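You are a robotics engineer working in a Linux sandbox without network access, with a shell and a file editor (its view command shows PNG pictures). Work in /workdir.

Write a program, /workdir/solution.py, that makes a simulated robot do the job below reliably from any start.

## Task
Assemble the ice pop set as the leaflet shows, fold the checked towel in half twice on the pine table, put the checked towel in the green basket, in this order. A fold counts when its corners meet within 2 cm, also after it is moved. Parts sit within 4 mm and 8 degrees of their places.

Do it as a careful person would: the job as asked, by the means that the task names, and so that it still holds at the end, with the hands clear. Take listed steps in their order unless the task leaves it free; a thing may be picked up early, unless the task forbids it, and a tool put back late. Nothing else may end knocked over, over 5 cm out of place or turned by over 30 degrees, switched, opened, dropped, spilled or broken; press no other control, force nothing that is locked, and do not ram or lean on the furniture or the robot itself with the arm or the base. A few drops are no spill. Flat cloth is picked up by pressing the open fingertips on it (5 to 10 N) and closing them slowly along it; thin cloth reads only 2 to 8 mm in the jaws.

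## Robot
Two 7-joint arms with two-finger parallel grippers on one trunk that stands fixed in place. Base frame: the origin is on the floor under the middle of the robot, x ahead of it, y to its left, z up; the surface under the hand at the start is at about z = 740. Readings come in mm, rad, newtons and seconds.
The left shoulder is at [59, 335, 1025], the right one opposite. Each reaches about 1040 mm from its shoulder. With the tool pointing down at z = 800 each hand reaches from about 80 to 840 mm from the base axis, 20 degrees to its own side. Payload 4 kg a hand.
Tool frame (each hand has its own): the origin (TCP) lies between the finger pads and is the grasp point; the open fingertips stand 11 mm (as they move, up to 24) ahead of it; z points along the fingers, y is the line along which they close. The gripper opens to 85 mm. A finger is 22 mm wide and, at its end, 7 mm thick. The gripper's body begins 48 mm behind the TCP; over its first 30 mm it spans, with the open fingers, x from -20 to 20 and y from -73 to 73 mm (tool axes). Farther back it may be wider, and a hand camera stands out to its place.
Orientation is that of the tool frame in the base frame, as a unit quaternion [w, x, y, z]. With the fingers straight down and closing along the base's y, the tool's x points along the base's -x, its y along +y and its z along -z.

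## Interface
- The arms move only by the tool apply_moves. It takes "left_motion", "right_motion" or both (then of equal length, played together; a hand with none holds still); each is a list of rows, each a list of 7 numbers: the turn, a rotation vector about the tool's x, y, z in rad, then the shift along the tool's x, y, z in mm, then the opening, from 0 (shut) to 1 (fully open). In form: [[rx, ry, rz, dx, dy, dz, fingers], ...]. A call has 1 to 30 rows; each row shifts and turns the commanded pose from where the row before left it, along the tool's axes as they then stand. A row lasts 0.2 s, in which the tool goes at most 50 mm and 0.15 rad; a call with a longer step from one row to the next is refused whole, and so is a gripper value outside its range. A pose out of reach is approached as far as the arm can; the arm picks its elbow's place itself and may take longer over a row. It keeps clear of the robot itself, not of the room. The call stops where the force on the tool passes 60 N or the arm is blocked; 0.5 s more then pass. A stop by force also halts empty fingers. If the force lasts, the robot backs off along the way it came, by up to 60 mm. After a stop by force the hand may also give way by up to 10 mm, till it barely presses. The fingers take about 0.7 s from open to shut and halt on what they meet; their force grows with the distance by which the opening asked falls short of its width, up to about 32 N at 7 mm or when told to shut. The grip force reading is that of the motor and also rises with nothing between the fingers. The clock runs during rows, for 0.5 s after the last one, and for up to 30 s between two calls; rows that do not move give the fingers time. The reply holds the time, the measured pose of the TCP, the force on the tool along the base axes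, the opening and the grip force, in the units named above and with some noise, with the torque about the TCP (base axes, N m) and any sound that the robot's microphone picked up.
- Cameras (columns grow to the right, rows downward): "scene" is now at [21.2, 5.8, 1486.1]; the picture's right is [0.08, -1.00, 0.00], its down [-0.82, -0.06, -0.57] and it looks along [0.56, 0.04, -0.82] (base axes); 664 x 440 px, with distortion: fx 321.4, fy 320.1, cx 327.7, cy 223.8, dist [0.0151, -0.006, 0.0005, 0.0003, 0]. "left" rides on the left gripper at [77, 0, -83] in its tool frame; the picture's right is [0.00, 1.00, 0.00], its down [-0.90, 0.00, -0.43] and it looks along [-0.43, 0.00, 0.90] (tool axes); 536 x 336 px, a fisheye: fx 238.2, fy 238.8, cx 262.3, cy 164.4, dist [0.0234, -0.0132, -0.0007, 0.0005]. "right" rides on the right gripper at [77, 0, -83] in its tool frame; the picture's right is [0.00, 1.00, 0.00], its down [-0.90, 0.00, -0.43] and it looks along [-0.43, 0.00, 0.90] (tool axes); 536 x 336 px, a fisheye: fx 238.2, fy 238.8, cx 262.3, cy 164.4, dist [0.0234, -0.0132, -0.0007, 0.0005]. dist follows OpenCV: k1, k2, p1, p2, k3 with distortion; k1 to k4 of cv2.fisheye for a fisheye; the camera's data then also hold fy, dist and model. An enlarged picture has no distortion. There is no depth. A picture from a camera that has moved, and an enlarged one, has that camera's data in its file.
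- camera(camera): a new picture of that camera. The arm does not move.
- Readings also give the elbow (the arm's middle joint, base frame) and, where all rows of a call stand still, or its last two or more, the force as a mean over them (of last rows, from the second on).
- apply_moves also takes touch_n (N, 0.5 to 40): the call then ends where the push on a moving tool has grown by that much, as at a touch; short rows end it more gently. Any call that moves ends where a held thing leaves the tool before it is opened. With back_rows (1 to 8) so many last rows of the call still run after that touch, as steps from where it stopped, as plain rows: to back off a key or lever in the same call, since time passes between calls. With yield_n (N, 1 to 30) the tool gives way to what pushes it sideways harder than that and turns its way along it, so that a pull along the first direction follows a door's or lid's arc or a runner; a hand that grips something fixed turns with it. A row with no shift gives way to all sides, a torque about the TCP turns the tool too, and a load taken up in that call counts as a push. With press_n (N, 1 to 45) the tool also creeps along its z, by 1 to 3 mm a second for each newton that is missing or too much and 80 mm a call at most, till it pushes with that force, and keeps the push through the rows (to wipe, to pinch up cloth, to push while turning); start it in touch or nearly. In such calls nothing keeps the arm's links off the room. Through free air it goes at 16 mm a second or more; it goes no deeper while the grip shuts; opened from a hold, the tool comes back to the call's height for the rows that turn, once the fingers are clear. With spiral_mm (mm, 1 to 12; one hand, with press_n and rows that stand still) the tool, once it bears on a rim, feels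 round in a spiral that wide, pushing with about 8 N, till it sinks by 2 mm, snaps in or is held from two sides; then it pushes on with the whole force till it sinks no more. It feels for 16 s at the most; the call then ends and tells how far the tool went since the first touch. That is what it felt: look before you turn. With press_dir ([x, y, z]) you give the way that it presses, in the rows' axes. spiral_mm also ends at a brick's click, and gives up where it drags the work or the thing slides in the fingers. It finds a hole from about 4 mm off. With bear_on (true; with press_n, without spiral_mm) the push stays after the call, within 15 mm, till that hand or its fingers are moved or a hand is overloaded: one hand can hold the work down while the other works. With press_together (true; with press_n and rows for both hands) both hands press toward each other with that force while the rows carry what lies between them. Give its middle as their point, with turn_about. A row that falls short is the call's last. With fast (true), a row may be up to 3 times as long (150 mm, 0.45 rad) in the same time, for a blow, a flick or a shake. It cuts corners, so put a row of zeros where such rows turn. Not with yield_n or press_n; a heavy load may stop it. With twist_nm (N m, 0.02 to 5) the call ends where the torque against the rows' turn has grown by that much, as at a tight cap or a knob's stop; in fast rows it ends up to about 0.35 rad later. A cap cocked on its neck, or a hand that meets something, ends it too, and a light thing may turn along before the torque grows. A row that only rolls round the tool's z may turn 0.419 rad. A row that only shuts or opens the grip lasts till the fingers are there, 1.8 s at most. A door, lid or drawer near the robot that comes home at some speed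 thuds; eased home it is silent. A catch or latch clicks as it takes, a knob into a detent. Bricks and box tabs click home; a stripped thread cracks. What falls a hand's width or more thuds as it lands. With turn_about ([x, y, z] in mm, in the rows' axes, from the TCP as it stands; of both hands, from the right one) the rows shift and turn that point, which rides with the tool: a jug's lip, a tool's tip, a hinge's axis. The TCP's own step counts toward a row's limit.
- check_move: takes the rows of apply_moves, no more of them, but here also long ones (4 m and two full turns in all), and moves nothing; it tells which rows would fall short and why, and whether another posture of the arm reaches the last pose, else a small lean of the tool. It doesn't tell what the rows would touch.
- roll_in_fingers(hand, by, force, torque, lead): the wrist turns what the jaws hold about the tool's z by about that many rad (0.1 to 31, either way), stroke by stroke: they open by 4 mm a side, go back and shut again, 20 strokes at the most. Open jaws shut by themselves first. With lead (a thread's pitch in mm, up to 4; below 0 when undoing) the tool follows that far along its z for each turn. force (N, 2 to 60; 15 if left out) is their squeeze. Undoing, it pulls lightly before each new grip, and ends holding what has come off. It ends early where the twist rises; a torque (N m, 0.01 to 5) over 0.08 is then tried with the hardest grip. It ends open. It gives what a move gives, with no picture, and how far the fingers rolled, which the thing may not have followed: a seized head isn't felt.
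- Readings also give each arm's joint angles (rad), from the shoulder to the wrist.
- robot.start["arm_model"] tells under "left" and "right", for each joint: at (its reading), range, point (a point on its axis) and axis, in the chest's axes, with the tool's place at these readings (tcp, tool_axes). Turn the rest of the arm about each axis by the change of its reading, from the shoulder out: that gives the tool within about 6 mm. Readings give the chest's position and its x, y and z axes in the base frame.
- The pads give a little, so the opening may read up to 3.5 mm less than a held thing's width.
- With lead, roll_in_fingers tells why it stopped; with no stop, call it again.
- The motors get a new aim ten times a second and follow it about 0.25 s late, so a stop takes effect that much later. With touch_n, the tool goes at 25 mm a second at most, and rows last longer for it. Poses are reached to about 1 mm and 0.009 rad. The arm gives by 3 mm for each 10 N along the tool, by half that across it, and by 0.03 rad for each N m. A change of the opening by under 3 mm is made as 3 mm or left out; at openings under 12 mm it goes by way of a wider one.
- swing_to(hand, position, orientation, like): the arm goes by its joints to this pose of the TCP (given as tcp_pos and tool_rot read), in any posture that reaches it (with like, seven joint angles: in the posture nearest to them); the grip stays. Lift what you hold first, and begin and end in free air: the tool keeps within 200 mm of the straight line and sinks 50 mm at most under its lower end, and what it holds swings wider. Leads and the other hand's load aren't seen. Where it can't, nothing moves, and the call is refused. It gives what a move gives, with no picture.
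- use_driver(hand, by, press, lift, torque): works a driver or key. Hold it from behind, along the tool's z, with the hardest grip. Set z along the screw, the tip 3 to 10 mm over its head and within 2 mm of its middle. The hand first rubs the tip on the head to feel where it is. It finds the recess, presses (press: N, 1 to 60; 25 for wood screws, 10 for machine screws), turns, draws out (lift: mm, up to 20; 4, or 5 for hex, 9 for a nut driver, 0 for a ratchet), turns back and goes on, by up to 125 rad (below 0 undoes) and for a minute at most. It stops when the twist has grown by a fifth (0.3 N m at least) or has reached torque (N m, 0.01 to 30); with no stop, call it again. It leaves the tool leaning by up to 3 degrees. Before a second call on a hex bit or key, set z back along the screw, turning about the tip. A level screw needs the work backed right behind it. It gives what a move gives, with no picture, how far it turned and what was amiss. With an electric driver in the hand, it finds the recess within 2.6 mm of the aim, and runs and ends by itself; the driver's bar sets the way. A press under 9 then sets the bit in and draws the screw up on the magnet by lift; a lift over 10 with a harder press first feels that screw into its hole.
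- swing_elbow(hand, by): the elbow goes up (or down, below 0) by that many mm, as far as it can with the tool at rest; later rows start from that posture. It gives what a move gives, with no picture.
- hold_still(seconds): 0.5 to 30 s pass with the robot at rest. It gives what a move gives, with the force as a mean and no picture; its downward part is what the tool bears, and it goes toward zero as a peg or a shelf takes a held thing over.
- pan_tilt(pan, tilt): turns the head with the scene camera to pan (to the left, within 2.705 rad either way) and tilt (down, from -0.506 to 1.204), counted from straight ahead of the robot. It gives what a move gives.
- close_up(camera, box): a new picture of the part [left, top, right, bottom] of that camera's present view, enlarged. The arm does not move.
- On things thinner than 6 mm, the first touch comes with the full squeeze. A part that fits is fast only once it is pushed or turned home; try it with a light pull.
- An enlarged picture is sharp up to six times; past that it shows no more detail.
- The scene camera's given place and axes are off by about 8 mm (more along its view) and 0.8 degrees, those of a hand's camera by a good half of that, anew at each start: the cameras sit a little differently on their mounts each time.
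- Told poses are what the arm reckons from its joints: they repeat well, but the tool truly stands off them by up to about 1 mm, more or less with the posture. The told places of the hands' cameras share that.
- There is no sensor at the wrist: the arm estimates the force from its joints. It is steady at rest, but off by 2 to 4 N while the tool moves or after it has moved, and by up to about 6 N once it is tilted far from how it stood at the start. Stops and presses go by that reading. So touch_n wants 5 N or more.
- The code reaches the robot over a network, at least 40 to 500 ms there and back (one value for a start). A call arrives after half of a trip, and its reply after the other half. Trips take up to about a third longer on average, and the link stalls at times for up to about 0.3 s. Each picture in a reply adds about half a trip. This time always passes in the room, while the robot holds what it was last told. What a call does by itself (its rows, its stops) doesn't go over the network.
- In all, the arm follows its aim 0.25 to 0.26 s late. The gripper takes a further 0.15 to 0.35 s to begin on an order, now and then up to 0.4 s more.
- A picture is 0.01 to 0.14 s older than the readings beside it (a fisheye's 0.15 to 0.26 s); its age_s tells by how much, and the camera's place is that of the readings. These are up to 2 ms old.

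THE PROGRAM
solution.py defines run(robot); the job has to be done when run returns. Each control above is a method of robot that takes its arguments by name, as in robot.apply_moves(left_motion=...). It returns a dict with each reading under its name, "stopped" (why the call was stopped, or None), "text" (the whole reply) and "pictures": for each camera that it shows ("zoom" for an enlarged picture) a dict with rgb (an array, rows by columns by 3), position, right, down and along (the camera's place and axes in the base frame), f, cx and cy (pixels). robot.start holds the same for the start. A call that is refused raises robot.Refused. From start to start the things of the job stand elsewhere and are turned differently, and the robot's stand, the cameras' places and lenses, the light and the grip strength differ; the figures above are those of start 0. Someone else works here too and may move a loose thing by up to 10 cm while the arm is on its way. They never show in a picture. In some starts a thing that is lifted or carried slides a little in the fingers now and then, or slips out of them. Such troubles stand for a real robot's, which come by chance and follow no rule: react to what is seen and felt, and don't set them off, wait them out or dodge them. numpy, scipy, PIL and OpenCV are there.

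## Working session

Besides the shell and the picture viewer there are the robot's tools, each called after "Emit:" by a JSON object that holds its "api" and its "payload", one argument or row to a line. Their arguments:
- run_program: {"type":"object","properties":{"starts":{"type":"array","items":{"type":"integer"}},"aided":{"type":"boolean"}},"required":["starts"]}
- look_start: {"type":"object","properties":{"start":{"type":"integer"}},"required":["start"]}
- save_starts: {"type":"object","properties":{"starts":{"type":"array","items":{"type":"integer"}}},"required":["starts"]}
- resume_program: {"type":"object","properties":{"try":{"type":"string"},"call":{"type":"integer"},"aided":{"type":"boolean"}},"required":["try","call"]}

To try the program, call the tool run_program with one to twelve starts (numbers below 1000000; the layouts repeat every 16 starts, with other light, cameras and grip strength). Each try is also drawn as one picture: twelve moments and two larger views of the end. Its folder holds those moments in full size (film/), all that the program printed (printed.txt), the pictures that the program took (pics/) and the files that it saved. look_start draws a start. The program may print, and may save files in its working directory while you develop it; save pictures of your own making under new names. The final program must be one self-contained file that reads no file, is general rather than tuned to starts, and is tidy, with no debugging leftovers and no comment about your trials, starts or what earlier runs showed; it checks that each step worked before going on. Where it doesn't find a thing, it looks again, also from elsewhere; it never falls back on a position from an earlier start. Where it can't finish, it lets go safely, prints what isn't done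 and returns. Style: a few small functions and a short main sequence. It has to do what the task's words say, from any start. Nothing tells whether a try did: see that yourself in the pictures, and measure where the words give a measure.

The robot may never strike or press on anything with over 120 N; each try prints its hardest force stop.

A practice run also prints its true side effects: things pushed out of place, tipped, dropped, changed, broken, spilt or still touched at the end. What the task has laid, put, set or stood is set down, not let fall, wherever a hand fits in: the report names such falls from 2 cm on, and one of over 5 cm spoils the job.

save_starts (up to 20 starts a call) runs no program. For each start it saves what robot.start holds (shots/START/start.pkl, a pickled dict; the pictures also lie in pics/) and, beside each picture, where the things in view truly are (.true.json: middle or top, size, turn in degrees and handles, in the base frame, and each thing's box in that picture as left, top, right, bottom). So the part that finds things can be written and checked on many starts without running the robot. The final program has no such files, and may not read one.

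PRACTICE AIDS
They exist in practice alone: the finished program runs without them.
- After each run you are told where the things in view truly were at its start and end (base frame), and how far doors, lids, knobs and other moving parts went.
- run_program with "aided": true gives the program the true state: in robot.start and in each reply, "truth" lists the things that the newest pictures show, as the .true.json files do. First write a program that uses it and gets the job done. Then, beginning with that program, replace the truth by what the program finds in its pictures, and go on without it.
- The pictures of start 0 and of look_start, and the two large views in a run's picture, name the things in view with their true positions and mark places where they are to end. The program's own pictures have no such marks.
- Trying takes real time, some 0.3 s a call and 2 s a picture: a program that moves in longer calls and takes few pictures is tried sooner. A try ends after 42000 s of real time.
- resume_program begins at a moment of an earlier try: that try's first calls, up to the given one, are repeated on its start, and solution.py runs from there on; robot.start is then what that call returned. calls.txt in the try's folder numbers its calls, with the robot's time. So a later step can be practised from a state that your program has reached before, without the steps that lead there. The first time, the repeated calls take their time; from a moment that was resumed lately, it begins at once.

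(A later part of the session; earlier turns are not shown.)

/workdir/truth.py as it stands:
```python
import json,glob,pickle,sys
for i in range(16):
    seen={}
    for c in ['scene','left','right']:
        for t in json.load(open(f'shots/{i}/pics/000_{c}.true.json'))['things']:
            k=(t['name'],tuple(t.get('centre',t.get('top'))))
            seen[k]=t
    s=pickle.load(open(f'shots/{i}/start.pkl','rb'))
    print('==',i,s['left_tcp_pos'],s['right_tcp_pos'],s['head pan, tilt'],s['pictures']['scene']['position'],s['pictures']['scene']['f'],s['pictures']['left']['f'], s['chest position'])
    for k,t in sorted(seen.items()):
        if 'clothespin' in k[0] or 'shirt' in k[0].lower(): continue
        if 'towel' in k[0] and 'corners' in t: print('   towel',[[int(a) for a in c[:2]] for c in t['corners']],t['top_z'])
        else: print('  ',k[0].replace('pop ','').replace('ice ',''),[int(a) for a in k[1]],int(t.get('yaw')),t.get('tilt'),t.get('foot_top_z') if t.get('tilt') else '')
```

```bash
cd /workdir; cat shots/1/pics/000_*.true.json | python3 -c "
import sys,json,re
s=sys.stdin.read()
dec=json.JSONDecoder();i=0
seen=set()
while i<len(s):
    o,j=dec.raw_decode(s[i:]); i+=j
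    while i<len(s) and s[i] in ' \n': i+=1
    for t in o['things']:
        if t['name'] not in seen: seen.add(t['name']); print(t)
"
cat > solution.py <<'E'
import numpy as np, pickle
from scipy.spatial.transform import Rotation as Rot

def pose(r,h):
    q=r[h+'_tool_rot']; return np.array(r[h+'_tcp_pos']),Rot.from_quat([q[1],q[2],q[3],q[0]]).as_matrix()
def go(robot,r,h,p,R,g=1.0):
    p0,R0=pose(r,h)
    rv=Rot.from_matrix(R0.T@R).as_rotvec()
    n=int(max(np.linalg.norm(p-p0)/45,np.linalg.norm(rv)/0.14,1))+1
    rows=[];Rc=R0
    for i in range(n):
        rows.append(list(rv/n)+list(Rc.T@((p-p0)/n))+[g]); Rc=Rc@Rot.from_rotvec(rv/n).as_matrix()
    for k in range(0,n,30):
        r=robot.apply_moves(**{h+'_motion':rows[k:k+30]})
    print('go',p,pose(r,h)[0],Rot.from_matrix(pose(r,h)[1].T@R).as_rotvec())
    return r
D=np.diag([-1.,1,-1])
def run(robot):
    r=robot.start
    print(dir(robot))
    r=go(robot,r,'left',np.array([400,700,1050.]),D)
    print(r['text'],r.keys(),r['pictures'].keys())
    r=go(robot,r,'right',np.array([400,-500,1050.]),D)
    r=robot.camera(camera='scene')
    print(r['text'])
    r=robot.close_up(camera='scene',box=[110,40,300,180])
    print(r['text'],{k:v for k,v in r['pictures']['zoom'].items() if k!='rgb'},r['pictures']['zoom']['rgb'].shape)
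    r=robot.close_up(camera='scene',box=[115,45,205,115])
    r=robot.close_up(camera='scene',box=[200,45,290,115])
    r=robot.close_up(camera='scene',box=[135,105,225,175])
    r=robot.close_up(camera='scene',box=[200,105,290,175])
    r=robot.close_up(camera='scene',box=[100,150,300,330])
    r=robot.close_up(camera='scene',box=[110,260,240,340])
    r=robot.close_up(camera='scene',box=[130,200,240,280])
    r=go(robot,r,'left',np.array([450,300,950.]),D)
    r=robot.camera(camera='left')
    r=robot.close_up(camera='left',box=[130,0,400,220])
    r=go(robot,r,'left',np.array([330,300,900.]),D)
    r=robot.camera(camera='left')
    r=robot.close_up(camera='left',box=[130,0,400,220])
E
```

```text
{'name': 'ice pop rack', 'centre': [307.0, 303.0, 765.0], 'size': [240.0, 64.0, 51.0], 'yaw': -87.0, 'tilt': 0, 'foot_top_z': [740.0, 791.0], 'box': [189, -16, 369, 37]}
{'name': 'ice pop mold', 'centre': [440.0, 407.0, 780.0], 'size': [33.0, 33.0, 80.0], 'yaw': -75.0, 'tilt': 0, 'foot_top_z': [740.0, 820.0], 'box': [332, 84, 375, 118]}
{'name': 'red pop stick', 'centre': [627.0, 205.0, 784.0], 'size': [40.0, 39.0, 89.0], 'yaw': 101.0, 'tilt': 0, 'foot_top_z': [740.0, 829.0], 'box': [203, 195, 229, 231]}
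{'name': 'orange pop stick', 'centre': [438.0, 292.0, 769.0], 'size': [40.0, 39.0, 89.0], 'yaw': -46.0, 'tilt': 90, 'foot_top_z': [750.0, 789.0], 'box': [246, 69, 293, 116]}
{'name': 'green pop stick', 'centre': [640.0, 114.0, 784.0], 'size': [40.0, 39.0, 89.0], 'yaw': 66.0, 'tilt': 0, 'foot_top_z': [740.0, 829.0], 'box': [155, 199, 177, 220]}
{'name': 'purple pop stick', 'centre': [600.0, 392.0, 784.0], 'size': [40.0, 39.0, 89.0], 'yaw': 140.0, 'tilt': 0, 'foot_top_z': [740.0, 829.0], 'box': [318, 182, 343, 216]}
{'name': 'small yellow funnel', 'centre': [550.0, 136.0, 772.0], 'size': [44.0, 44.0, 52.0], 'yaw': 109.0, 'tilt': 21, 'foot_top_z': [738.0, 807.0], 'box': [159, 147, 193, 177]}
{'name': 'checked towel', 'centre': [417.0, -188.0, 741.0], 'corners': [[248.0, 49.0, 741.0], [278.0, -440.0, 744.0], [585.0, -427.0, 741.0], [563.0, 65.0, 741.0]], 'top_z': 756.0, 'own_corners': [[248.0, 49.0, 741.0], [278.0, -440.0, 744.0], [585.0, -427.0, 741.0], [563.0, 65.0, 741.0]], 'lies_open': 0.98, 'box': [-10, -23, 168, 175]}
{'name': 'pine table', 'top': [660.0, 455.0, 740.0], 'size': [1860.0, 830.0], 'yaw': 90.0}
{'name': 'towel basket', 'top': [812.0, -161.0, 744.0], 'size': [314.0, 214.0], 'yaw': -98.0}
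{'name': 'drying board', 'centre': [500.0, 270.0, 771.0], 'size': [240.0, 190.0, 62.0], 'yaw': -90.0, 'tilt': 0, 'foot_top_z': [740.0, 802.0], 'box': [173, 71, 338, 192]}
{'name': 'white clothespin', 'centre': [430.0, 495.0, 748.0], 'size': [84.0, 20.0, 16.0], 'yaw': -87.0, 'tilt': 0, 'foot_top_z': [740.0, 756.0], 'box': [369, 85, 417, 104]}
{'name': 'blue tub', 'centre': [555.0, 495.0, 762.0], 'size': [110.0, 140.0, 45.0], 'yaw': -90.0, 'tilt': 0, 'foot_top_z': [740.0, 785.0], 'box': [348, 123, 423, 209]}
```

Emit:
{"api": "run_program", "payload": {
  "starts": [1],
  "aided": true
}}

```text
start 1: the program crashed; ended at 8 s after 11 calls; force stops 0; side effects: none; picture: runs/002_start1/film.png
truly, at the start (base frame, mm): ice pop rack middle [307.0, 303.0, 765.0], turned -87.0 degrees; ice pop mold middle [440.0, 407.0, 780.0], turned -75.0 degrees; red pop stick middle [627.0, 205.0, 784.0], turned 101.0 degrees; ice pop mold middle [498.0, 361.0, 790.0], turned 28.0 degrees; orange pop stick middle [438.0, 292.0, 769.0], turned -46.0 degrees; ice pop mold middle [558.0, 265.0, 790.0], turned -58.0 degrees; green pop stick middle [640.0, 114.0, 784.0], turned 66.0 degrees; ice pop mold middle [378.0, 116.0, 780.0], turned 138.0 degrees; purple pop stick middle [600.0, 392.0, 784.0], turned 140.0 degrees; small yellow funnel middle [550.0, 136.0, 772.0], turned 109.0 degrees; checked towel middle [417.0, -188.0, 741.0], its own corners [[248.0, 49.0, 741.0], [278.0, -440.0, 744.0], [585.0, -427.0, 741.0], [563.0, 65.0, 741.0]], 98% lying open; pine table top [660.0, 455.0, 740.0], turned 90.0 degrees; towel basket top [812.0, -161.0, 744.0], turned -98.0 degrees; drying board middle [500.0, 270.0, 771.0], turned -90.0 degrees; white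 clothespin middle [430.0, 495.0, 748.0], turned -87.0 degrees; blue tub middle [555.0, 495.0, 762.0], turned -90.0 degrees
truly, at the end (base frame, mm): ice pop rack middle [307.0, 303.0, 765.0], turned -87.0 degrees; ice pop mold middle [440.0, 407.0, 780.0], turned -75.0 degrees; red pop stick middle [627.0, 205.0, 784.0], turned 101.0 degrees; ice pop mold middle [498.0, 361.0, 790.0], turned 28.0 degrees; orange pop stick middle [438.0, 292.0, 769.0], turned -46.0 degrees; ice pop mold middle [558.0, 265.0, 790.0], turned -58.0 degrees; green pop stick middle [640.0, 114.0, 784.0], turned 66.0 degrees; ice pop mold middle [378.0, 116.0, 780.0], turned 138.0 degrees; purple pop stick middle [600.0, 392.0, 784.0], turned 140.0 degrees; small yellow funnel middle [550.0, 136.0, 772.0], turned 109.0 degrees; checked towel middle [417.0, -188.0, 741.0], its own corners [[248.0, 49.0, 741.0], [278.0, -440.0, 744.0], [585.0, -427.0, 741.0], [563.0, 65.0, 741.0]], 98% lying open; pine table top [660.0, 455.0, 740.0], turned 90.0 degrees; towel basket top [812.0, -161.0, 744.0], turned -98.0 degrees; white clothespin middle [430.0, 495.0, 748.0], turned -87.0 degrees; green clothespin middle [370.0, 495.0, 748.0], turned -95.0 degrees; red clothespin middle [310.0, 495.0, 748.0], turned -84.0 degrees
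0.4 1048.5] [-0.002  0.     0.002]
time_s: 2.9
left_tcp_pos: [401.9, 680.4, 1048.5]
left_tool_rot: [0.0, -0.001, 1.0, -0.001]
left_ft_force: [-1.7, -0.3, 0.6]
left_moment: [0.38, 0.04, -0.07]
left_gripper_width: 85.2
left_grip_force: 0.0
left_joint angles: [-1.356, 1.136, -1.967, 1.258, 1.232, 2.051, 3.067]
left_elbow: [127.2, 704.0, 1207.0]
left hand out of reach, approached as far as the arm can: row 10 (row 10: joint 6, 7 at its end (1 is at the shoulder); short by 20.0 mm and 0.0 rad)
right_tcp_pos: [519.7, -158.6, 1028.0]
right_tool_rot: [0.0, 0.0, 1.0, 0.0]
right_ft_force: [0.5, 0.0, -0.5]
right_moment: [-0.02, 0.09, -0.04]
right_gripper_width: 85.2
right_grip_force: 0.1
right_joint angles: [-0.054, 0.545, -0.707, 1.314, 0.349, 1.407, 2.506]
right_elbow: [274.0, -348.1, 1387.0]
left joints allow a turn about the tool's z of: [0.0, -6.283]
chest position: [-0.0, -0.1, 1024.8]
chest axes: [[1.0, 0.0001, 0.0], [-0.0001, 1.0, 0.0], [0.0, 0.0, 1.0]]
head pan, tilt: [-0.098, 0.99] dict_keys(['stopped', 'text', 'time_s', 'left_tcp_pos', 'left_tool_rot', 'left_ft_force', 'left_moment', 'left_gripper_width', 'left_grip_force', 'left_joint angles', 'left_elbow', 'left hand out of reach, approached as far as the arm can', 'right_tcp_pos', 'right_tool_rot', 'right_ft_force', 'right_moment', 'right_gripper_width', 'right_grip_force', 'right_joint angles', 'right_elbow', "left joints allow a turn about the tool's z of", 'chest position', 'chest axes', 'head pan, tilt', 'truth', 'pictures']) dict_keys([])
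go [ 400. -500. 1050.] [ 400.3 -499.1 1049.6] [0.    0.    0.002]
taken
3.15 times; it has an f, cx and cy of its own {'position': array([  19.6,   -7.4, 1484.5]), 'right': array([-0.0983, -0.9952,  0.    ]), 'down': array([-0.8319,  0.0822, -0.5488]), 'along': array([ 0.5462, -0.054 , -0.8359]), 'f': 1068.9, 'cx': 716.2, 'cy': 578.4, 'age_s': 0.097} (441, 664, 3)
Traceback (most recent call last):
  File "solution.py", line 35, in run
    r=go(robot,r,'left',np.array([450,300,950.]),D)
  File "solution.py", line 7, in go
    p0,R0=pose(r,h)
          ~~~~^^^^^
  File "solution.py", line 5, in pose
    q=r[h+'_tool_rot']; return np.array(r[h+'_tcp_pos']),Rot.from_quat([q[1],q[2],q[3],q[0]]).as_matrix()
      ~^^^^^^^^^^^^^^^
KeyError: 'left_tool_rot'
```

```bash
cd /workdir; ls -R runs/002_start1; cat runs/002_start1/calls.txt; head -c 1000 runs/002_start1/printed.txt
```

```text
runs/002_start1:
calls.txt
film
film.png
pics
printed.txt
solution.py

runs/002_start1/film:
00_0s.png
01_0s.png
02_6s.png
03_6s.png
04_6s.png
05_6s.png
06_6s.png
07_6s.png
08_6s.png
09_6s.png
10_8s.png
11_8s.png

runs/002_start1/pics:
000_left.json
000_left.png
000_right.json
000_right.png
000_scene.json
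000_scene.png
004_scene.json
004_scene.png
005_zoom.json
005_zoom.png
006_zoom.json
006_zoom.png
007_zoom.json
007_zoom.png
008_zoom.json
008_zoom.png
009_zoom.json
009_zoom.png
010_zoom.json
010_zoom.png
011_zoom.json
011_zoom.png
012_zoom.json
012_zoom.png
1 2.9 s apply_moves
2 6.3 s apply_moves
3 6.4 s camera
4 6.7 s close_up
5 6.9 s close_up
6 7.1 s close_up
7 7.4 s close_up
8 7.6 s close_up
9 7.8 s close_up
10 8.1 s close_up
11 8.3 s close_up
['Refused', '__class__', '__delattr__', '__dict__', '__dir__', '__doc__', '__eq__', '__firstlineno__', '__format__', '__ge__', '__getattr__', '__getattribute__', '__getstate__', '__gt__', '__hash__', '__init__', '__init_subclass__', '__le__', '__lt__', '__module__', '__ne__', '__new__', '__reduce__', '__reduce_ex__', '__repr__', '__setattr__', '__sizeof__', '__static_attributes__', '__str__', '__subclasshook__', '__weakref__', '_answer', '_n', 'start']
go [ 400.  700. 1050.] [ 401.9  680.4 1048.5] [-0.002  0.     0.002]
time_s: 2.9
left_tcp_pos: [401.9, 680.4, 1048.5]
left_tool_rot: [0.0, -0.001, 1.0, -0.001]
left_ft_force: [-1.7, -0.3, 0.6]
left_moment: [0.38, 0.04, -0.07]
left_gripper_width: 85.2
left_grip_force: 0.0
left_joint angles: [-1.356, 1.136, -1.967, 1.258, 1.232, 2.051, 3.067]
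left_elbow: [127.2, 704.0, 1207.0]
left hand out of reach, approached as far as the arm can: row 10 (row 10: joint 6, 7 at its end (1 is at the shoulder); short by 20.0 mm and 0.0 rad)
right_tcp_pos: 
```

View /workdir/runs/002_start1/pics/005_zoom.png

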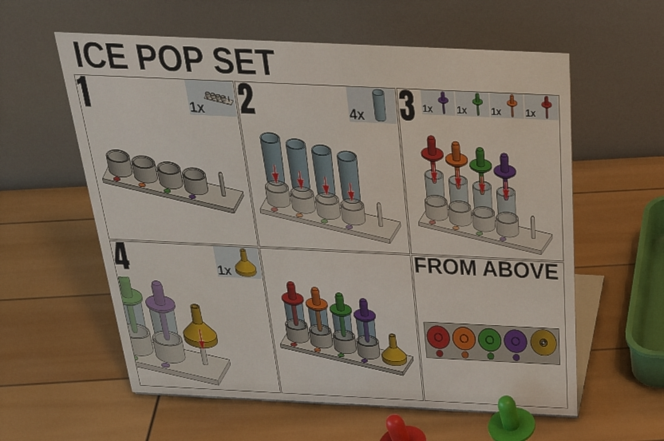

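```bash
cd /workdir; cat > mont.py <<'E'
import sys,cv2,numpy as np
out=sys.argv[1]; nc=int(sys.argv[2]); fs=sys.argv[3:]
ims=[cv2.imread(f) for f in fs]
H=max(i.shape[0] for i in ims);W=max(i.shape[1] for i in ims)
nr=(len(ims)+nc-1)//nc
M=np.zeros((nr*H,nc*W,3),np.uint8)
for k,i in enumerate(ims):
    i=i.copy(); cv2.putText(i,fs[k].split('/')[-1][:-4],(3,14),0,0.5,(0,255,255),1)
    M[k//nc*H:k//nc*H+i.shape[0],k%nc*W:k%nc*W+i.shape[1]]=i
if M.shape[1]>1700: M=cv2.resize(M,None,fx=1700/M.shape[1],fy=1700/M.shape[1],interpolation=cv2.INTER_AREA)
cv2.imwrite(out,M)
E
cd runs/002_start1/pics; python3 /workdir/mont.py /workdir/pics/a.png 2 006_zoom.png 007_zoom.png 008_zoom.png 009_zoom.png;python3 /workdir/mont.py /workdir/pics/b.png 2 004_scene.png 010_zoom.png 011_zoom.png 012_zoom.png
```

```text
(no output)
```

View /workdir/pics/a.png

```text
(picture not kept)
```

View /workdir/pics/b.png

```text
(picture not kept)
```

```bash
cd /workdir; mkdir -p dev
cat > dev/base.py <<'E'
import numpy as np
from scipy.spatial.transform import Rotation

DOWN = np.diag([-1.0, 1.0, -1.0])
UP = np.array([0.0, 0.0, 1.0])


def unit(v):
    v = np.asarray(v, float)
    return v / max(np.linalg.norm(v), 1e-9)


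def turn(rotvec):
    return Rotation.from_rotvec(rotvec).as_matrix()


def rotvec(matrix):
    return Rotation.from_matrix(matrix).as_rotvec()


def from_quat(q):
    return Rotation.from_quat([q[1], q[2], q[3], q[0]]).as_matrix()


def to_quat(R):
    x, y, z, w = Rotation.from_matrix(R).as_quat()
    return [float(w), float(x), float(y), float(z)]
E
python3 - <<'E'
import pickle,numpy as np
for i in range(16):
    s=pickle.load(open(f'/workdir/shots/{i}/start.pkl','rb'))
    print(i,s['left_joint angles'],s['right_joint angles'], s['arm_model']['left']['point'][0], s['pictures']['left']['dist'],s['pictures']['left']['cx'],s['pictures']['right']['cx'],s['pictures']['scene']['cx'],s['pictures']['scene']['dist'][:2])
E
```

```text
0 [-0.199, 0.487, 0.531, 1.391, -0.251, 1.33, -2.412] [0.792, 0.431, -0.058, 1.494, 0.024, 1.216, 2.288] [60.0, 330.0, -128.4] [ 0.0234 -0.0132 -0.0007  0.0005] 262.3 262.3 327.7 [ 0.0151 -0.006 ]
1 [-0.651, 0.513, -1.197, 1.592, 0.485, 1.374, 2.541] [-0.054, 0.545, -0.707, 1.314, 0.347, 1.407, 2.506] [60.0, 330.0, -128.4] [ 0.0234 -0.0132 -0.0007  0.0005] 262.3 262.3 327.7 [ 0.0151 -0.006 ]
2 [-0.143, 0.578, -0.785, 1.449, 0.414, 1.286, 2.463] [-0.565, 0.574, -1.237, 1.513, 0.545, 1.44, 2.45] [60.0, 330.0, -128.4] [ 0.0234 -0.0132 -0.0007  0.0005] 262.3 262.3 327.7 [ 0.0151 -0.006 ]
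3 [-0.29, 0.333, -0.609, 1.531, 0.194, 1.339, 2.803] [0.026, 0.557, -0.634, 1.276, 0.323, 1.41, 2.505] [60.0, 330.0, -128.4] [ 0.0234 -0.0132 -0.0007  0.0005] 262.3 262.3 327.7 [ 0.0151 -0.006 ]
4 [-0.667, 0.431, -1.152, 1.506, 0.394, 1.459, 2.646] [-0.01, 0.365, -0.712, 1.426, 0.237, 1.438, 2.442] [60.0, 330.0, -128.4] [ 0.0234 -0.0132 -0.0007  0.0005] 262.3 262.3 327.7 [ 0.0151 -0.006 ]
5 [-1.028, 0.606, -1.679, 1.58, 0.602, 1.623, 2.505] [0.634, 0.288, -0.138, 1.513, 0.04, 1.342, 2.368] [60.0, 330.0, -128.4] [ 0.0234 -0.0132 -0.0007  0.0005] 262.3 262.3 327.7 [ 0.0151 -0.006 ]
6 [-0.853, 0.684, -1.627, 1.583, 0.684, 1.595, 2.372] [0.168, 0.621, -0.534, 1.239, 0.307, 1.36, 2.459] [60.0, 330.0, -128.4] [ 0.0234 -0.0132 -0.0007  0.0005] 262.3 262.3 327.7 [ 0.0151 -0.006 ]
7 [2.131, -0.785, 1.281, 1.679, 0.752, 1.693, 2.292] [0.36, 0.483, -0.363, 1.473, 0.176, 1.218, 2.396] [60.0, 330.0, -128.4] [ 0.0234 -0.0132 -0.0007  0.0005] 262.3 262.3 327.7 [ 0.0151 -0.006 ]
8 [-0.012, 0.431, 0.597, 1.445, -0.244, 1.339, -2.522] [0.405, 0.407, -0.281, 1.26, 0.11, 1.491, 2.47] [60.0, 330.0, -128.4] [ 0.0234 -0.0132 -0.0007  0.0005] 262.3 262.3 327.7 [ 0.0151 -0.006 ]
9 [0.422, 0.522, 0.864, 1.405, -0.396, 1.395, -2.697] [0.0, 0.557, -0.62, 1.372, 0.323, 1.314, 2.513] [60.0, 330.0, -128.4] [ 0.0234 -0.0132 -0.0007  0.0005] 262.3 262.3 327.7 [ 0.0151 -0.006 ]
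10 [0.524, 0.506, 0.838, 1.459, -0.379, 1.34, -2.806] [-0.243, 0.567, -0.878, 1.482, 0.443, 1.3, 2.463] [60.0, 330.0, -128.4] [ 0.0234 -0.0132 -0.0007  0.0005] 262.3 262.3 327.7 [ 0.0151 -0.006 ]
11 [0.262, 0.435, 0.967, 1.431, -0.354, 1.459, -2.442] [0.628, 0.278, -0.145, 1.44, 0.038, 1.426, 2.368] [60.0, 330.0, -128.4] [ 0.0234 -0.0132 -0.0007  0.0005] 262.3 262.3 327.7 [ 0.0151 -0.006 ]
12 [0.649, 0.552, 1.258, 1.583, -0.531, 1.4, -2.482] [0.389, 0.407, -0.305, 1.269, 0.119, 1.48, 2.463] [60.0, 330.0, -128.4] [ 0.0234 -0.0132 -0.0007  0.0005] 262.3 262.3 327.7 [ 0.0151 -0.006 ]
13 [-0.564, 0.707, -1.218, 1.361, 0.658, 1.51, 2.539] [0.131, 0.389, -0.576, 1.41, 0.208, 1.405, 2.433] [60.0, 330.0, -128.4] [ 0.0234 -0.0132 -0.0007  0.0005] 262.3 262.3 327.7 [ 0.0151 -0.006 ]
14 [-0.958, 0.627, -1.644, 1.583, 0.625, 1.602, 2.461] [0.522, 0.503, -0.195, 1.372, 0.098, 1.278, 2.419] [60.0, 330.0, -128.4] [ 0.0234 -0.0132 -0.0007  0.0005] 262.3 262.3 327.7 [ 0.0151 -0.006 ]
15 [-0.099, 0.319, -0.41, 1.41, 0.127, 1.438, 2.836] [0.028, 0.541, -0.616, 1.265, 0.307, 1.428, 2.522] [60.0, 330.0, -128.4] [ 0.0234 -0.0132 -0.0007  0.0005] 262.3 262.3 327.7 [ 0.0151 -0.006 ]
```

```bash
cd /workdir; python3 - <<'E'
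import pickle,numpy as np
from scipy.spatial.transform import Rotation as Rot
np.set_printoptions(precision=2,suppress=True,linewidth=200)
def zero(m):
    P=np.array(m['point']);A=np.array(m['axis']);A/=np.linalg.norm(A,axis=1)[:,None]
    R=np.eye(3);t=np.zeros(3);PP=[];AA=[]
    for i in range(7):
        PP.append(R@P[i]+t);AA.append(R@A[i])
        Ri=Rot.from_rotvec(A[i]*(-m['at'][i])).as_matrix()
        t=t+R@(P[i]-Ri@P[i]);R=R@Ri
    return np.array(PP),np.array(AA),R@np.array(m['tcp'])+t,R@np.array(m['tool_axes']).T
for i in [0,1,7]:
    s=pickle.load(open(f'/workdir/shots/{i}/start.pkl','rb'))
    for h in ['left','right']:
        P,A,t,R=zero(s['arm_model'][h])
        print(i,h,t,R.ravel()); 
        if i==0: print(np.hstack([P,A]))
E
```

```text
0 left [  59.87  328.55 1044.66] [-1. -0. -0. -0. -1. -0. -0. -0.  1.]
[[  60.    330.   -128.4     0.      0.     -1.  ]
 [  59.97  335.41    0.      0.      1.      0.  ]
 [  59.96  341.77  210.38   -0.     -0.      1.  ]
 [  59.96  335.33  420.79   -0.      1.     -0.  ]
 [  59.92  329.02  629.23   -0.     -0.      1.  ]
 [  59.89  328.81  735.16    0.      1.     -0.  ]
 [  59.9   328.63  902.66   -0.     -0.      1.  ]]
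0 right [  60.07 -328.65 1044.61] [-1. -0.  0.  0. -1.  0.  0.  0.  1.]
[[  60.   -330.   -128.4     0.      0.      1.  ]
 [  59.96 -335.37    0.      0.      1.      0.  ]
 [  59.98 -341.75  210.42   -0.     -0.     -1.  ]
 [  60.03 -335.39  420.78    0.      1.      0.  ]
 [  60.09 -328.99  629.24   -0.     -0.     -1.  ]
 [  60.07 -328.83  735.11    0.      1.      0.  ]
 [  60.03 -328.65  902.61   -0.     -0.     -1.  ]]
1 left [  59.84  328.48 1044.66] [-1. -0.  0.  0. -1. -0.  0. -0.  1.]
1 right [  59.86 -328.65 1044.59] [-1.  0. -0. -0. -1. -0. -0. -0.  1.]
7 left [  60.13  328.5  1044.66] [-1. -0.  0.  0. -1. -0.  0. -0.  1.]
7 right [  60.07 -328.63 1044.55] [-1. -0. -0.  0. -1.  0. -0.  0.  1.]
```

```bash
cd /workdir; cat > dev/exp_base.py <<'E'
import pickle, time
class X:
    def __init__(s, robot):
        s.robot=robot; s.r=dict(robot.start); s.n=0; s.log=[]
    def call(s,name,**k):
        r=getattr(s.robot,name)(**k)
        if 'left_tcp_pos' in r: s.r=r
        if 'truth' in r and r['truth']: s.truth=r['truth']
        return r
    def pose(s,h): return np.array(s.r[h+'_tcp_pos']),from_quat(s.r[h+'_tool_rot'])
    def rows(s,p0,R0,p,R,g,n):
        rv=rotvec(R0.T@R); rows=[];Rc=R0
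        for i in range(n):
            rows.append([float(a) for a in list(rv/n)+list(Rc.T@((p-p0)/n))+[g]]); Rc=Rc@turn(rv/n)
        return rows
    def go(s,h,p,R,g=1.0,step=45,**k):
        p=np.array(p,float);p0,R0=s.pose(h)
        n=int(max(np.linalg.norm(p-p0)/step,np.linalg.norm(rotvec(R0.T@R))/0.14))+1
        rows=s.rows(p0,R0,p,R,g,n)
        for i in range(0,n,30): r=s.call('apply_moves',**{h+'_motion':rows[i:i+30]},**k)
        s.rep(h,p,R,r)
        return r
    def rep(s,h,p,R,r):
        extra=[l for l in r['text'].split('\n') if not any(l.startswith(a) for a in ['time_s','left_','right_','chest','head'])]
        print(f"{r['time_s']:.1f}",h,np.round(p,1),'err',np.round(s.pose(h)[0]-p,1),np.round(rotvec(s.pose(h)[1].T@R),3),'F',r[h+'_ft_force'],'w',r[h+'_gripper_width'],r[h+'_grip_force'],'q',np.round(r[h+'_joint angles'],2),r['stopped'],extra)
    def swing(s,h,p,R,like=None):
        k={} if like is None else {'like':list(map(float,like))}
        r=s.call('swing_to',hand=h,position=list(map(float,p)),orientation=to_quat(R),**k); s.rep(h,np.array(p),R,r); return r
    def pic(s,cam,box=None,tag=''):
        r=s.call('camera',camera=cam) if box is None else s.call('close_up',camera=cam,box=[float(b) for b in box])
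        p=list(r['pictures'].values())[0]
        s.log.append(dict(tag=tag,cam=cam,box=box,pic=p,state={k:v for k,v in s.r.items() if k not in('pictures','truth')},truth=r.get('truth')))
        return p
    def save(s): pickle.dump(s.log,open('log.pkl','wb'))
def Rz(a): return turn([0,0,np.radians(a)])
def Ry(a): return turn([0,np.radians(a),0])
def Rx(a): return turn([np.radians(a),0,0])
NAT=Rz(180)@DOWN
def pinproj(p,X_):
    d=np.array(X_)-p['position']; z=d@p['along']
    return np.array([p['cx']+p['f']*(d@p['right'])/z,p['cy']+p['f']*(d@p['down'])/z])
np.set_printoptions(suppress=True,linewidth=200)
E
cat > dev/e1.py <<'E'
def run(robot):
    x=X(robot)
    x.swing('right',[400,-450,1050],NAT,[0,0.4,0,1.4,0,1.3,0])
    x.swing('left',[400,450,1050],NAT,[0,0.4,0,1.4,0,1.3,0])
    sc=x.pic('scene')
    print(x.truth if hasattr(x,'truth') else None)
    x.pic('left'); x.pic('left',[0,0,536,336]); x.pic('left',[130,60,400,336])
    # gripper side views: tool z perpendicular to the view
    a=np.array(sc['along']); rt=np.array(sc['right']); dn=np.array(sc['down'])
    P=np.array(sc['position'])+a*560
    for name,R in [('flat',np.column_stack([-a,np.cross(-rt,-a),-rt])),('side',np.column_stack([-dn,np.cross(-rt,-dn),-rt]))]:
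        PP=P-rt*60
        try:
            x.swing('right',PP,R)
        except robot.Refused as e:
            print(e); continue
        for g in ([1.0,0.5,0.0] if name=='flat' else [1.0]):
            x.go('right',PP,R,g)
            c=pinproj(sc,PP-R[:,2]*(60 if name=='flat' else 130))
            w=60 if name=='flat' else 110
            x.pic('scene',[c[0]-w*1.2,c[1]-w*0.8,c[0]+w*1.2,c[1]+w*0.8],name)
            if name=='flat': x.pic('right')
    x.swing('right',[400,-450,1050],NAT,[0,0.4,0,1.4,0,1.3,0])
    x.go('left',[420,300,950],NAT)
    x.pic('left');x.pic('left',[130,20,400,220])
    x.go('left',[420,300,950],NAT)
    x.go('left',[420,300,950],NAT)
    x.call('apply_moves',left_motion=[[0,0,0,0,0,0,1]]);print(x.r['text'])
    x.call('apply_moves',left_motion=[[0,0,0,0,0,0,1]]*3);print(x.r['text'])
    print(robot.check_move(left_motion=[[0,0,0,600,0,0,1]]))
    print(robot.check_move(left_motion=[[0,0,0,60,0,0,1]]))
    x.save()
E
cat > mk.sh <<'E'
#!/bin/bash
cd /workdir; cat dev/base.py dev/exp_base.py "$@" > solution.py; python3 -m py_compile solution.py; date
E
chmod +x mk.sh; ./mk.sh dev/e1.py
```

```text
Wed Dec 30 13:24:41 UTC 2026
```

Emit:
{"api": "run_program", "payload": {
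  "starts": [1]
}}

```text
start 1: the program ran to its end; ended at 58 s after 29 calls; force stops 0; side effects: none; picture: runs/003_start1/film.png
truly, at the start (base frame, mm): ice pop rack middle [307.0, 303.0, 765.0], turned -87.0 degrees; ice pop mold middle [440.0, 407.0, 780.0], turned -75.0 degrees; red pop stick middle [627.0, 205.0, 784.0], turned 101.0 degrees; ice pop mold middle [498.0, 361.0, 790.0], turned 28.0 degrees; orange pop stick middle [438.0, 292.0, 769.0], turned -46.0 degrees; ice pop mold middle [558.0, 265.0, 790.0], turned -58.0 degrees; green pop stick middle [640.0, 114.0, 784.0], turned 66.0 degrees; ice pop mold middle [378.0, 116.0, 780.0], turned 138.0 degrees; purple pop stick middle [600.0, 392.0, 784.0], turned 140.0 degrees; small yellow funnel middle [550.0, 136.0, 772.0], turned 109.0 degrees; checked towel middle [417.0, -188.0, 741.0], its own corners [[248.0, 49.0, 741.0], [278.0, -440.0, 744.0], [585.0, -427.0, 741.0], [563.0, 65.0, 741.0]], 98% lying open; pine table top [660.0, 455.0, 740.0], turned 90.0 degrees; towel basket top [812.0, -161.0, 744.0], turned -98.0 degrees; drying board middle [500.0, 270.0, 771.0], turned -90.0 degrees; white clothespin middle [430.0, 495.0, 748.0], turned -87.0 degrees; blue tub middle [555.0, 495.0, 762.0], turned -90.0 degrees
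truly, at the end (base frame, mm): ice pop rack middle [307.0, 303.0, 765.0], turned -87.0 degrees; ice pop mold middle [440.0, 407.0, 780.0], turned -75.0 degrees; red pop stick middle [627.0, 205.0, 784.0], turned 101.0 degrees; ice pop mold middle [498.0, 361.0, 790.0], turned 28.0 degrees; orange pop stick middle [438.0, 292.0, 769.0], turned -46.0 degrees; ice pop mold middle [558.0, 265.0, 790.0], turned -58.0 degrees; green pop stick middle [640.0, 114.0, 784.0], turned 66.0 degrees; ice pop mold middle [378.0, 116.0, 780.0], turned 138.0 degrees; purple pop stick middle [600.0, 392.0, 784.0], turned 140.0 degrees; small yellow funnel middle [550.0, 136.0, 772.0], turned 109.0 degrees; checked towel middle [417.0, -188.0, 741.0], its own corners [[248.0, 49.0, 741.0], [278.0, -440.0, 744.0], [585.0, -427.0, 741.0], [563.0, 65.0, 741.0]], 98% lying open; pine table top [660.0, 455.0, 740.0], turned 90.0 degrees; towel basket top [812.0, -161.0, 744.0], turned -98.0 degrees; drying board middle [500.0, 270.0, 771.0], turned -90.0 degrees; white clothespin middle [430.0, 495.0, 748.0], turned -87.0 degrees; green clothespin middle [370.0, 495.0, 748.0], turned -95.0 degrees
tool's z of: [4.363, -3.142]"]
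55.9 left [420. 300. 950.] err [-0.2  0.2  0.1] [ 0.     0.006 -0.006] F [-0.5, 0.4, -1.4] w 85.2 0.1 q [-0.02  0.25 -0.12  1.91  0.04  0.99 -0.11] None ["left joints allow a turn about the tool's z of: [4.363, -3.142]"]
time_s: 56.8
left_tcp_pos: [419.8, 300.1, 950.1]
left_tool_rot: [0.0, 1.0, -0.003, -0.003]
left_ft_force: [-0.5, 0.4, -1.4]
left_mean force: [-0.5, 0.44, -1.41]
left_moment: [0.04, 0.21, -0.01]
left_gripper_width: 85.2
left_grip_force: 0.1
left_joint angles: [-0.023, 0.248, -0.124, 1.911, 0.037, 0.99, -0.11]
left_elbow: [162.1, 338.1, 1433.0]
right_tcp_pos: [399.9, -450.2, 1050.0]
right_tool_rot: [-0.002, 1.0, 0.001, 0.001]
right_ft_force: [1.5, -0.1, 0.0]
right_mean force: [1.5, -0.06, -0.02]
right_moment: [0.1, -0.02, 0.08]
right_gripper_width: 85.2
right_grip_force: 0.1
right_joint angles: [-0.265, 0.134, 0.094, 1.702, -0.016, 1.307, 0.363]
right_elbow: [113.2, -350.0, 1441.9]
left joints allow a turn about the tool's z of: [4.363, -3.142]
chest position: [-0.0, -0.1, 1024.8]
chest axes: [[1.0, 0.0, 0.0], [0.0, 1.0, 0.0], [0.0, 0.0, 1.0]]
head pan, tilt: [-0.098, 0.99]
time_s: 58.0
left_tcp_pos: [419.8, 300.1, 950.1]
left_tool_rot: [0.0, 1.0, -0.003, -0.003]
left_ft_force: [-0.5, 0.4, -1.4]
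left_mean force: [-0.5, 0.42, -1.4]
left_moment: [0.04, 0.21, -0.01]
left_gripper_width: 85.2
left_grip_force: 0.1
left_joint angles: [-0.023, 0.248, -0.124, 1.911, 0.037, 0.99, -0.11]
left_elbow: [162.1, 338.1, 1433.0]
right_tcp_pos: [399.9, -450.2, 1050.0]
right_tool_rot: [-0.002, 1.0, 0.001, 0.001]
right_ft_force: [1.4, 0.0, -0.1]
right_mean force: [1.5, -0.05, -0.02]
right_moment: [0.11, -0.02, 0.09]
right_gripper_width: 85.2
right_grip_force: 0.0
right_joint angles: [-0.265, 0.134, 0.094, 1.702, -0.016, 1.307, 0.363]
right_elbow: [113.2, -350.0, 1441.9]
left joints allow a turn about the tool's z of: [4.363, -3.142]
chest position: [-0.0, -0.1, 1024.8]
chest axes: [[1.0, 0.0, 0.0], [0.0, 1.0, 0.0], [0.0, 0.0, 1.0]]
head pan, tilt: [-0.098, 0.99]
{'stopped': None, 'text': 'left hand would fall short: row 1 (row 1: joint 4 at its end (1 is at the shoulder); short by 264.0 mm and 0.0 rad; no clear posture reaches the last pose from here)', 'left hand would fall short': 'row 1 (row 1: joint 4 at its end (1 is at the shoulder); short by 264.0 mm and 0.0 rad; no clear posture reaches the last pose from here)', 'pictures': {}}
{'stopped': None, 'text': 'every row is in reach', 'every row is in reach': '', 'pictures': {}}
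```

```bash
cd /workdir; d=$(ls -d runs/* | tail -1); ls $d $d/pics | grep -v json; cat $d/printed.txt | cut -c1-900
```

```text
runs/003_start1:
calls.txt
film
film.png
log.pkl
pics
printed.txt
solution.py

runs/003_start1/pics:
000_left.png
000_right.png
000_scene.png
005_scene.png
006_left.png
007_zoom.png
008_zoom.png
012_zoom.png
013_right.png
015_zoom.png
016_right.png
018_zoom.png
020_right.png
024_zoom.png
028_left.png
029_zoom.png
7.0 right [ 400 -450 1050] err [ 0.4  0.2 -0.1] [0.004 0.002 0.   ] F [0.7, 0.8, 0.7] w 85.2 0.0 q [-0.33  0.14  0.01  1.7   0.    1.31  0.34] None []
14.1 left [ 400  450 1050] err [-0.1  0.7 -0.3] [-0.002  0.004  0.002] F [-1.7, -1.4, -0.4] w 85.2 0.0 q [-0.32  0.14  0.02  1.7   0.    1.31  0.34] None []
None
23.3 right [ 331.4   22.1 1016.4] err [-0.5 -0.1  0.2] [ 0.     0.001 -0.001] F [0.5, 2.0, 1.0] w 85.2 0.1 q [-0.33  0.94 -0.72  2.51 -1.94  1.08 -2.23] None []
24.2 right [ 331.4   22.1 1016.4] err [ 0.5 -0.5  0.3] [-0. -0. -0.] F [0.1, 2.4, 0.8] w 85.2 0.0 q [-0.33  0.94 -0.72  2.51 -1.94  1.08 -2.23] None ["right joints allow a turn about the tool's z of: [2.094, -5.411]"]
26.1 right [ 331.4   22.1 1016.4] err [-0.2  0.9 -1. ] [0.    0.001 0.001] F [0.9, 2.3, 0.8] w 42.5 0.1 q [-0.33  0.94 -0.71  2.51 -1.95  1.09 -2.22] None ["right joints allow a turn about the tool's z of: [2.094, -5.411]"]
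28.2 right [ 331.4   22.1 1016.4] err [-0.3 -0.6  0.5] [0.    0.001 0.001] F [0.5, 3.4, 0.6] w 0.0 19.0 q [-0.33  0.94 -0.72  2.51 -1.94  1.09 -2.23] None ["right joints allow a turn about the tool's z of: [1.92, -5.411]"]
42.8 right [ 331.4   22.1 1016.4] err [-0.1 -0.3  0.3] [0.004 0.001 0.001] F [2.9, 3.6, 1.5] w 0.0 19.6 q [-0.19  0.85 -0.5   2.51 -1.9   1.26  2.41] None []
44.2 right [ 331.4   22.1 1016.4] err [ 0.3  0.3 -0.6] [-0.002 -0.004 -0.003] F [3.4, 3.5, 2.3] w 85.2 0.3 q [-0.2   0.87 -0.52  2.51 -1.9   1.25  2.42] None ["right joints allow a turn about the tool's z of: [6.283, -0.698]"]
51.2 right [ 400 -450 1050] err [-0.1  0.  -0.1] [-0.002 -0.002  0.002] F [1.4, 0.4, -0.6] w 85.2 0.0 q [-0.26  0.13  0.09  1.7  -0.02  1.31  0.36] None []
53.6 left [420. 300. 950.] err [0.4 0.4 1.6] [-0.    -0.004  0.002] F [-1.3, 0.2, -1.3] w 85.2 0.2 q [-0.02  0.24 -0.12  1.92  0.04  0.98 -0.12] None ["left joints allow a turn about the tool's z of: [4.363, -3.142]"]
54.9 left [420. 300. 950.] err [-0.1 -0.6 -1. ] [-0.    -0.004  0.002] F [-0.4, 0.7, -0.6] w 85.2 0.0 q [-0.02  0.24 -0.12  1.92  0.04  0.98 -0.12] None ["left joints allow a turn about the tool's z of: [4.363, -3.142]"]
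55.9 left [420. 300. 950.] err [-0.2  0.2  0.1] [ 0.     0.006 -0.006] F [-0.5, 0.4, -1.4] w 85.2 0.1 q [-0.02  0.25 -0.12  1.91  0.04  0.99 -0.11] None ["left joints allow a turn about the tool's z of: [4.363, -3.142]"]
time_s: 56.8
left_tcp_pos: [419.8, 300.1, 950.1]
left_tool_rot: [0.0, 1.0, -0.003, -0.003]
left_ft_force: [-0.5, 0.4, -1.4]
left_mean force: [-0.5, 0.44, -1.41]
left_moment: [0.04, 0.21, -0.01]
left_gripper_width: 85.2
left_grip_force: 0.1
left_joint angles: [-0.023, 0.248, -0.124, 1.911, 0.037, 0.99, -0.11]
left_elbow: [162.1, 338.1, 1433.0]
right_tcp_pos: [399.9, -450.2, 1050.0]
right_tool_rot: [-0.002, 1.0, 0.001, 0.001]
right_ft_force: [1.5, -0.1, 0.0]
right_mean force: [1.5, -0.06, -0.02]
right_moment: [0.1, -0.02, 0.08]
right_gripper_width: 85.2
right_grip_force: 0.1
right_joint angles: [-0.265, 0.134, 0.094, 1.702, -0.016, 1.307, 0.363]
right_elbow: [113.2, -350.0, 1441.9]
left joints allow a turn about the tool's z of: [4.363, -3.142]
chest position: [-0.0, -0.1, 1024.8]
chest axes: [[1.0, 0.0, 0.0], [0.0, 1.0, 0.0], [0.0, 0.0, 1.0]]
head pan, tilt: [-0.098, 0.99]
time_s: 58.0
left_tcp_pos: [419.8, 300.1, 950.1]
left_tool_rot: [0.0, 1.0, -0.003, -0.003]
left_ft_force: [-0.5, 0.4, -1.4]
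left_mean force: [-0.5, 0.42, -1.4]
left_moment: [0.04, 0.21, -0.01]
left_gripper_width: 85.2
left_grip_force: 0.1
left_joint angles: [-0.023, 0.248, -0.124, 1.911, 0.037, 0.99, -0.11]
left_elbow: [162.1, 338.1, 1433.0]
right_tcp_pos: [399.9, -450.2, 1050.0]
right_tool_rot: [-0.002, 1.0, 0.001, 0.001]
right_ft_force: [1.4, 0.0, -0.1]
right_mean force: [1.5, -0.05, -0.02]
right_moment: [0.11, -0.02, 0.09]
right_gripper_width: 85.2
right_grip_force: 0.0
right_joint angles: [-0.265, 0.134, 0.094, 1.702, -0.016, 1.307, 0.363]
right_elbow: [113.2, -350.0, 1441.9]
left joints allow a turn about the tool's z of: [4.363, -3.142]
chest position: [-0.0, -0.1, 1024.8]
chest axes: [[1.0, 0.0, 0.0], [0.0, 1.0, 0.0], [0.0, 0.0, 1.0]]
head pan, tilt: [-0.098, 0.99]
{'stopped': None, 'text': 'left hand would fall short: row 1 (row 1: joint 4 at its end (1 is at the shoulder); short by 264.0 mm and 0.0 rad; no clear posture reaches the last pose from here)', 'left hand would fall short': 'row 1 (row 1: joint 4 at its end (1 is at the shoulder); short by 264.0 mm and 0.0 rad; no clear posture reaches the last pose from here)', 'pictures': {}}
{'stopped': None, 'text': 'every row is in reach', 'every row is in reach': '', 'pictures': {}}
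```

```bash
cd /workdir/runs/003_start1/pics; python3 /workdir/mont.py /workdir/pics/a.png 2 012_zoom.png 015_zoom.png 018_zoom.png 024_zoom.png;python3 /workdir/mont.py /workdir/pics/b.png 3 006_left.png 007_zoom.png 008_zoom.png 020_right.png 028_left.png 029_zoom.png; cat 007_zoom.json 008_zoom.json 029_zoom.json; cat ../calls.txt | tr '\n' ';'; ls -l --time-style=full-iso . | head -5
```

```text
{"position": [477.1, 450.5, 1131.7], "right": [0.0008, -1.0, -0.0009], "down": [-0.9014, -0.0011, 0.433], "along": [-0.433, 0.0005, -0.9014], "f": 125.0, "cx": 267.8, "cy": 267.8, "age_s": 0.256}{"position": [477.1, 450.5, 1131.7], "right": [0.0007, -1.0, -0.0009], "down": [-0.9014, -0.001, 0.433], "along": [-0.433, 0.0006, -0.9014], "f": 339.1, "cx": 260.8, "cy": 186.3, "age_s": 0.23}{"position": [497.0, 300.4, 1034.0], "right": [0.0009, -1.0, 0.0009], "down": [-0.9048, -0.0005, 0.4259], "along": [-0.4259, -0.0011, -0.9048], "f": 365.0, "cx": 260.9, "cy": 363.1, "age_s": 0.226}1 7.0 s swing_to;2 14.1 s swing_to;3 14.3 s camera;4 14.5 s camera;5 14.7 s close_up;6 15.0 s close_up;7 23.3 s swing_to;8 24.2 s apply_moves;9 24.3 s close_up;10 24.6 s camera;11 26.1 s apply_moves;12 26.2 s close_up;13 26.5 s camera;14 28.2 s apply_moves;15 28.3 s close_up;16 28.6 s camera;17 42.8 s swing_to;18 44.2 s apply_moves;19 44.3 s close_up;20 51.2 s swing_to;21 53.6 s apply_moves;22 53.7 s camera;23 54.0 s close_up;24 54.9 s apply_moves;25 55.9 s apply_moves;26 56.8 s apply_moves;27 58.0 s apply_moves;28 58.2 s check_move;29 58.3 s check_move;total 5192
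-rw-r--r-- 1 agent agent    272 1970-01-01 00:00:00.000000000 +0000 000_left.json
-rw-r--r-- 1 agent agent 253307 1970-01-01 00:00:00.000000000 +0000 000_left.png
-rw-r--r-- 1 agent agent    273 1970-01-01 00:00:00.000000000 +0000 000_right.json
-rw-r--r-- 1 agent agent 296890 1970-01-01 00:00:00.000000000 +0000 000_right.png
```

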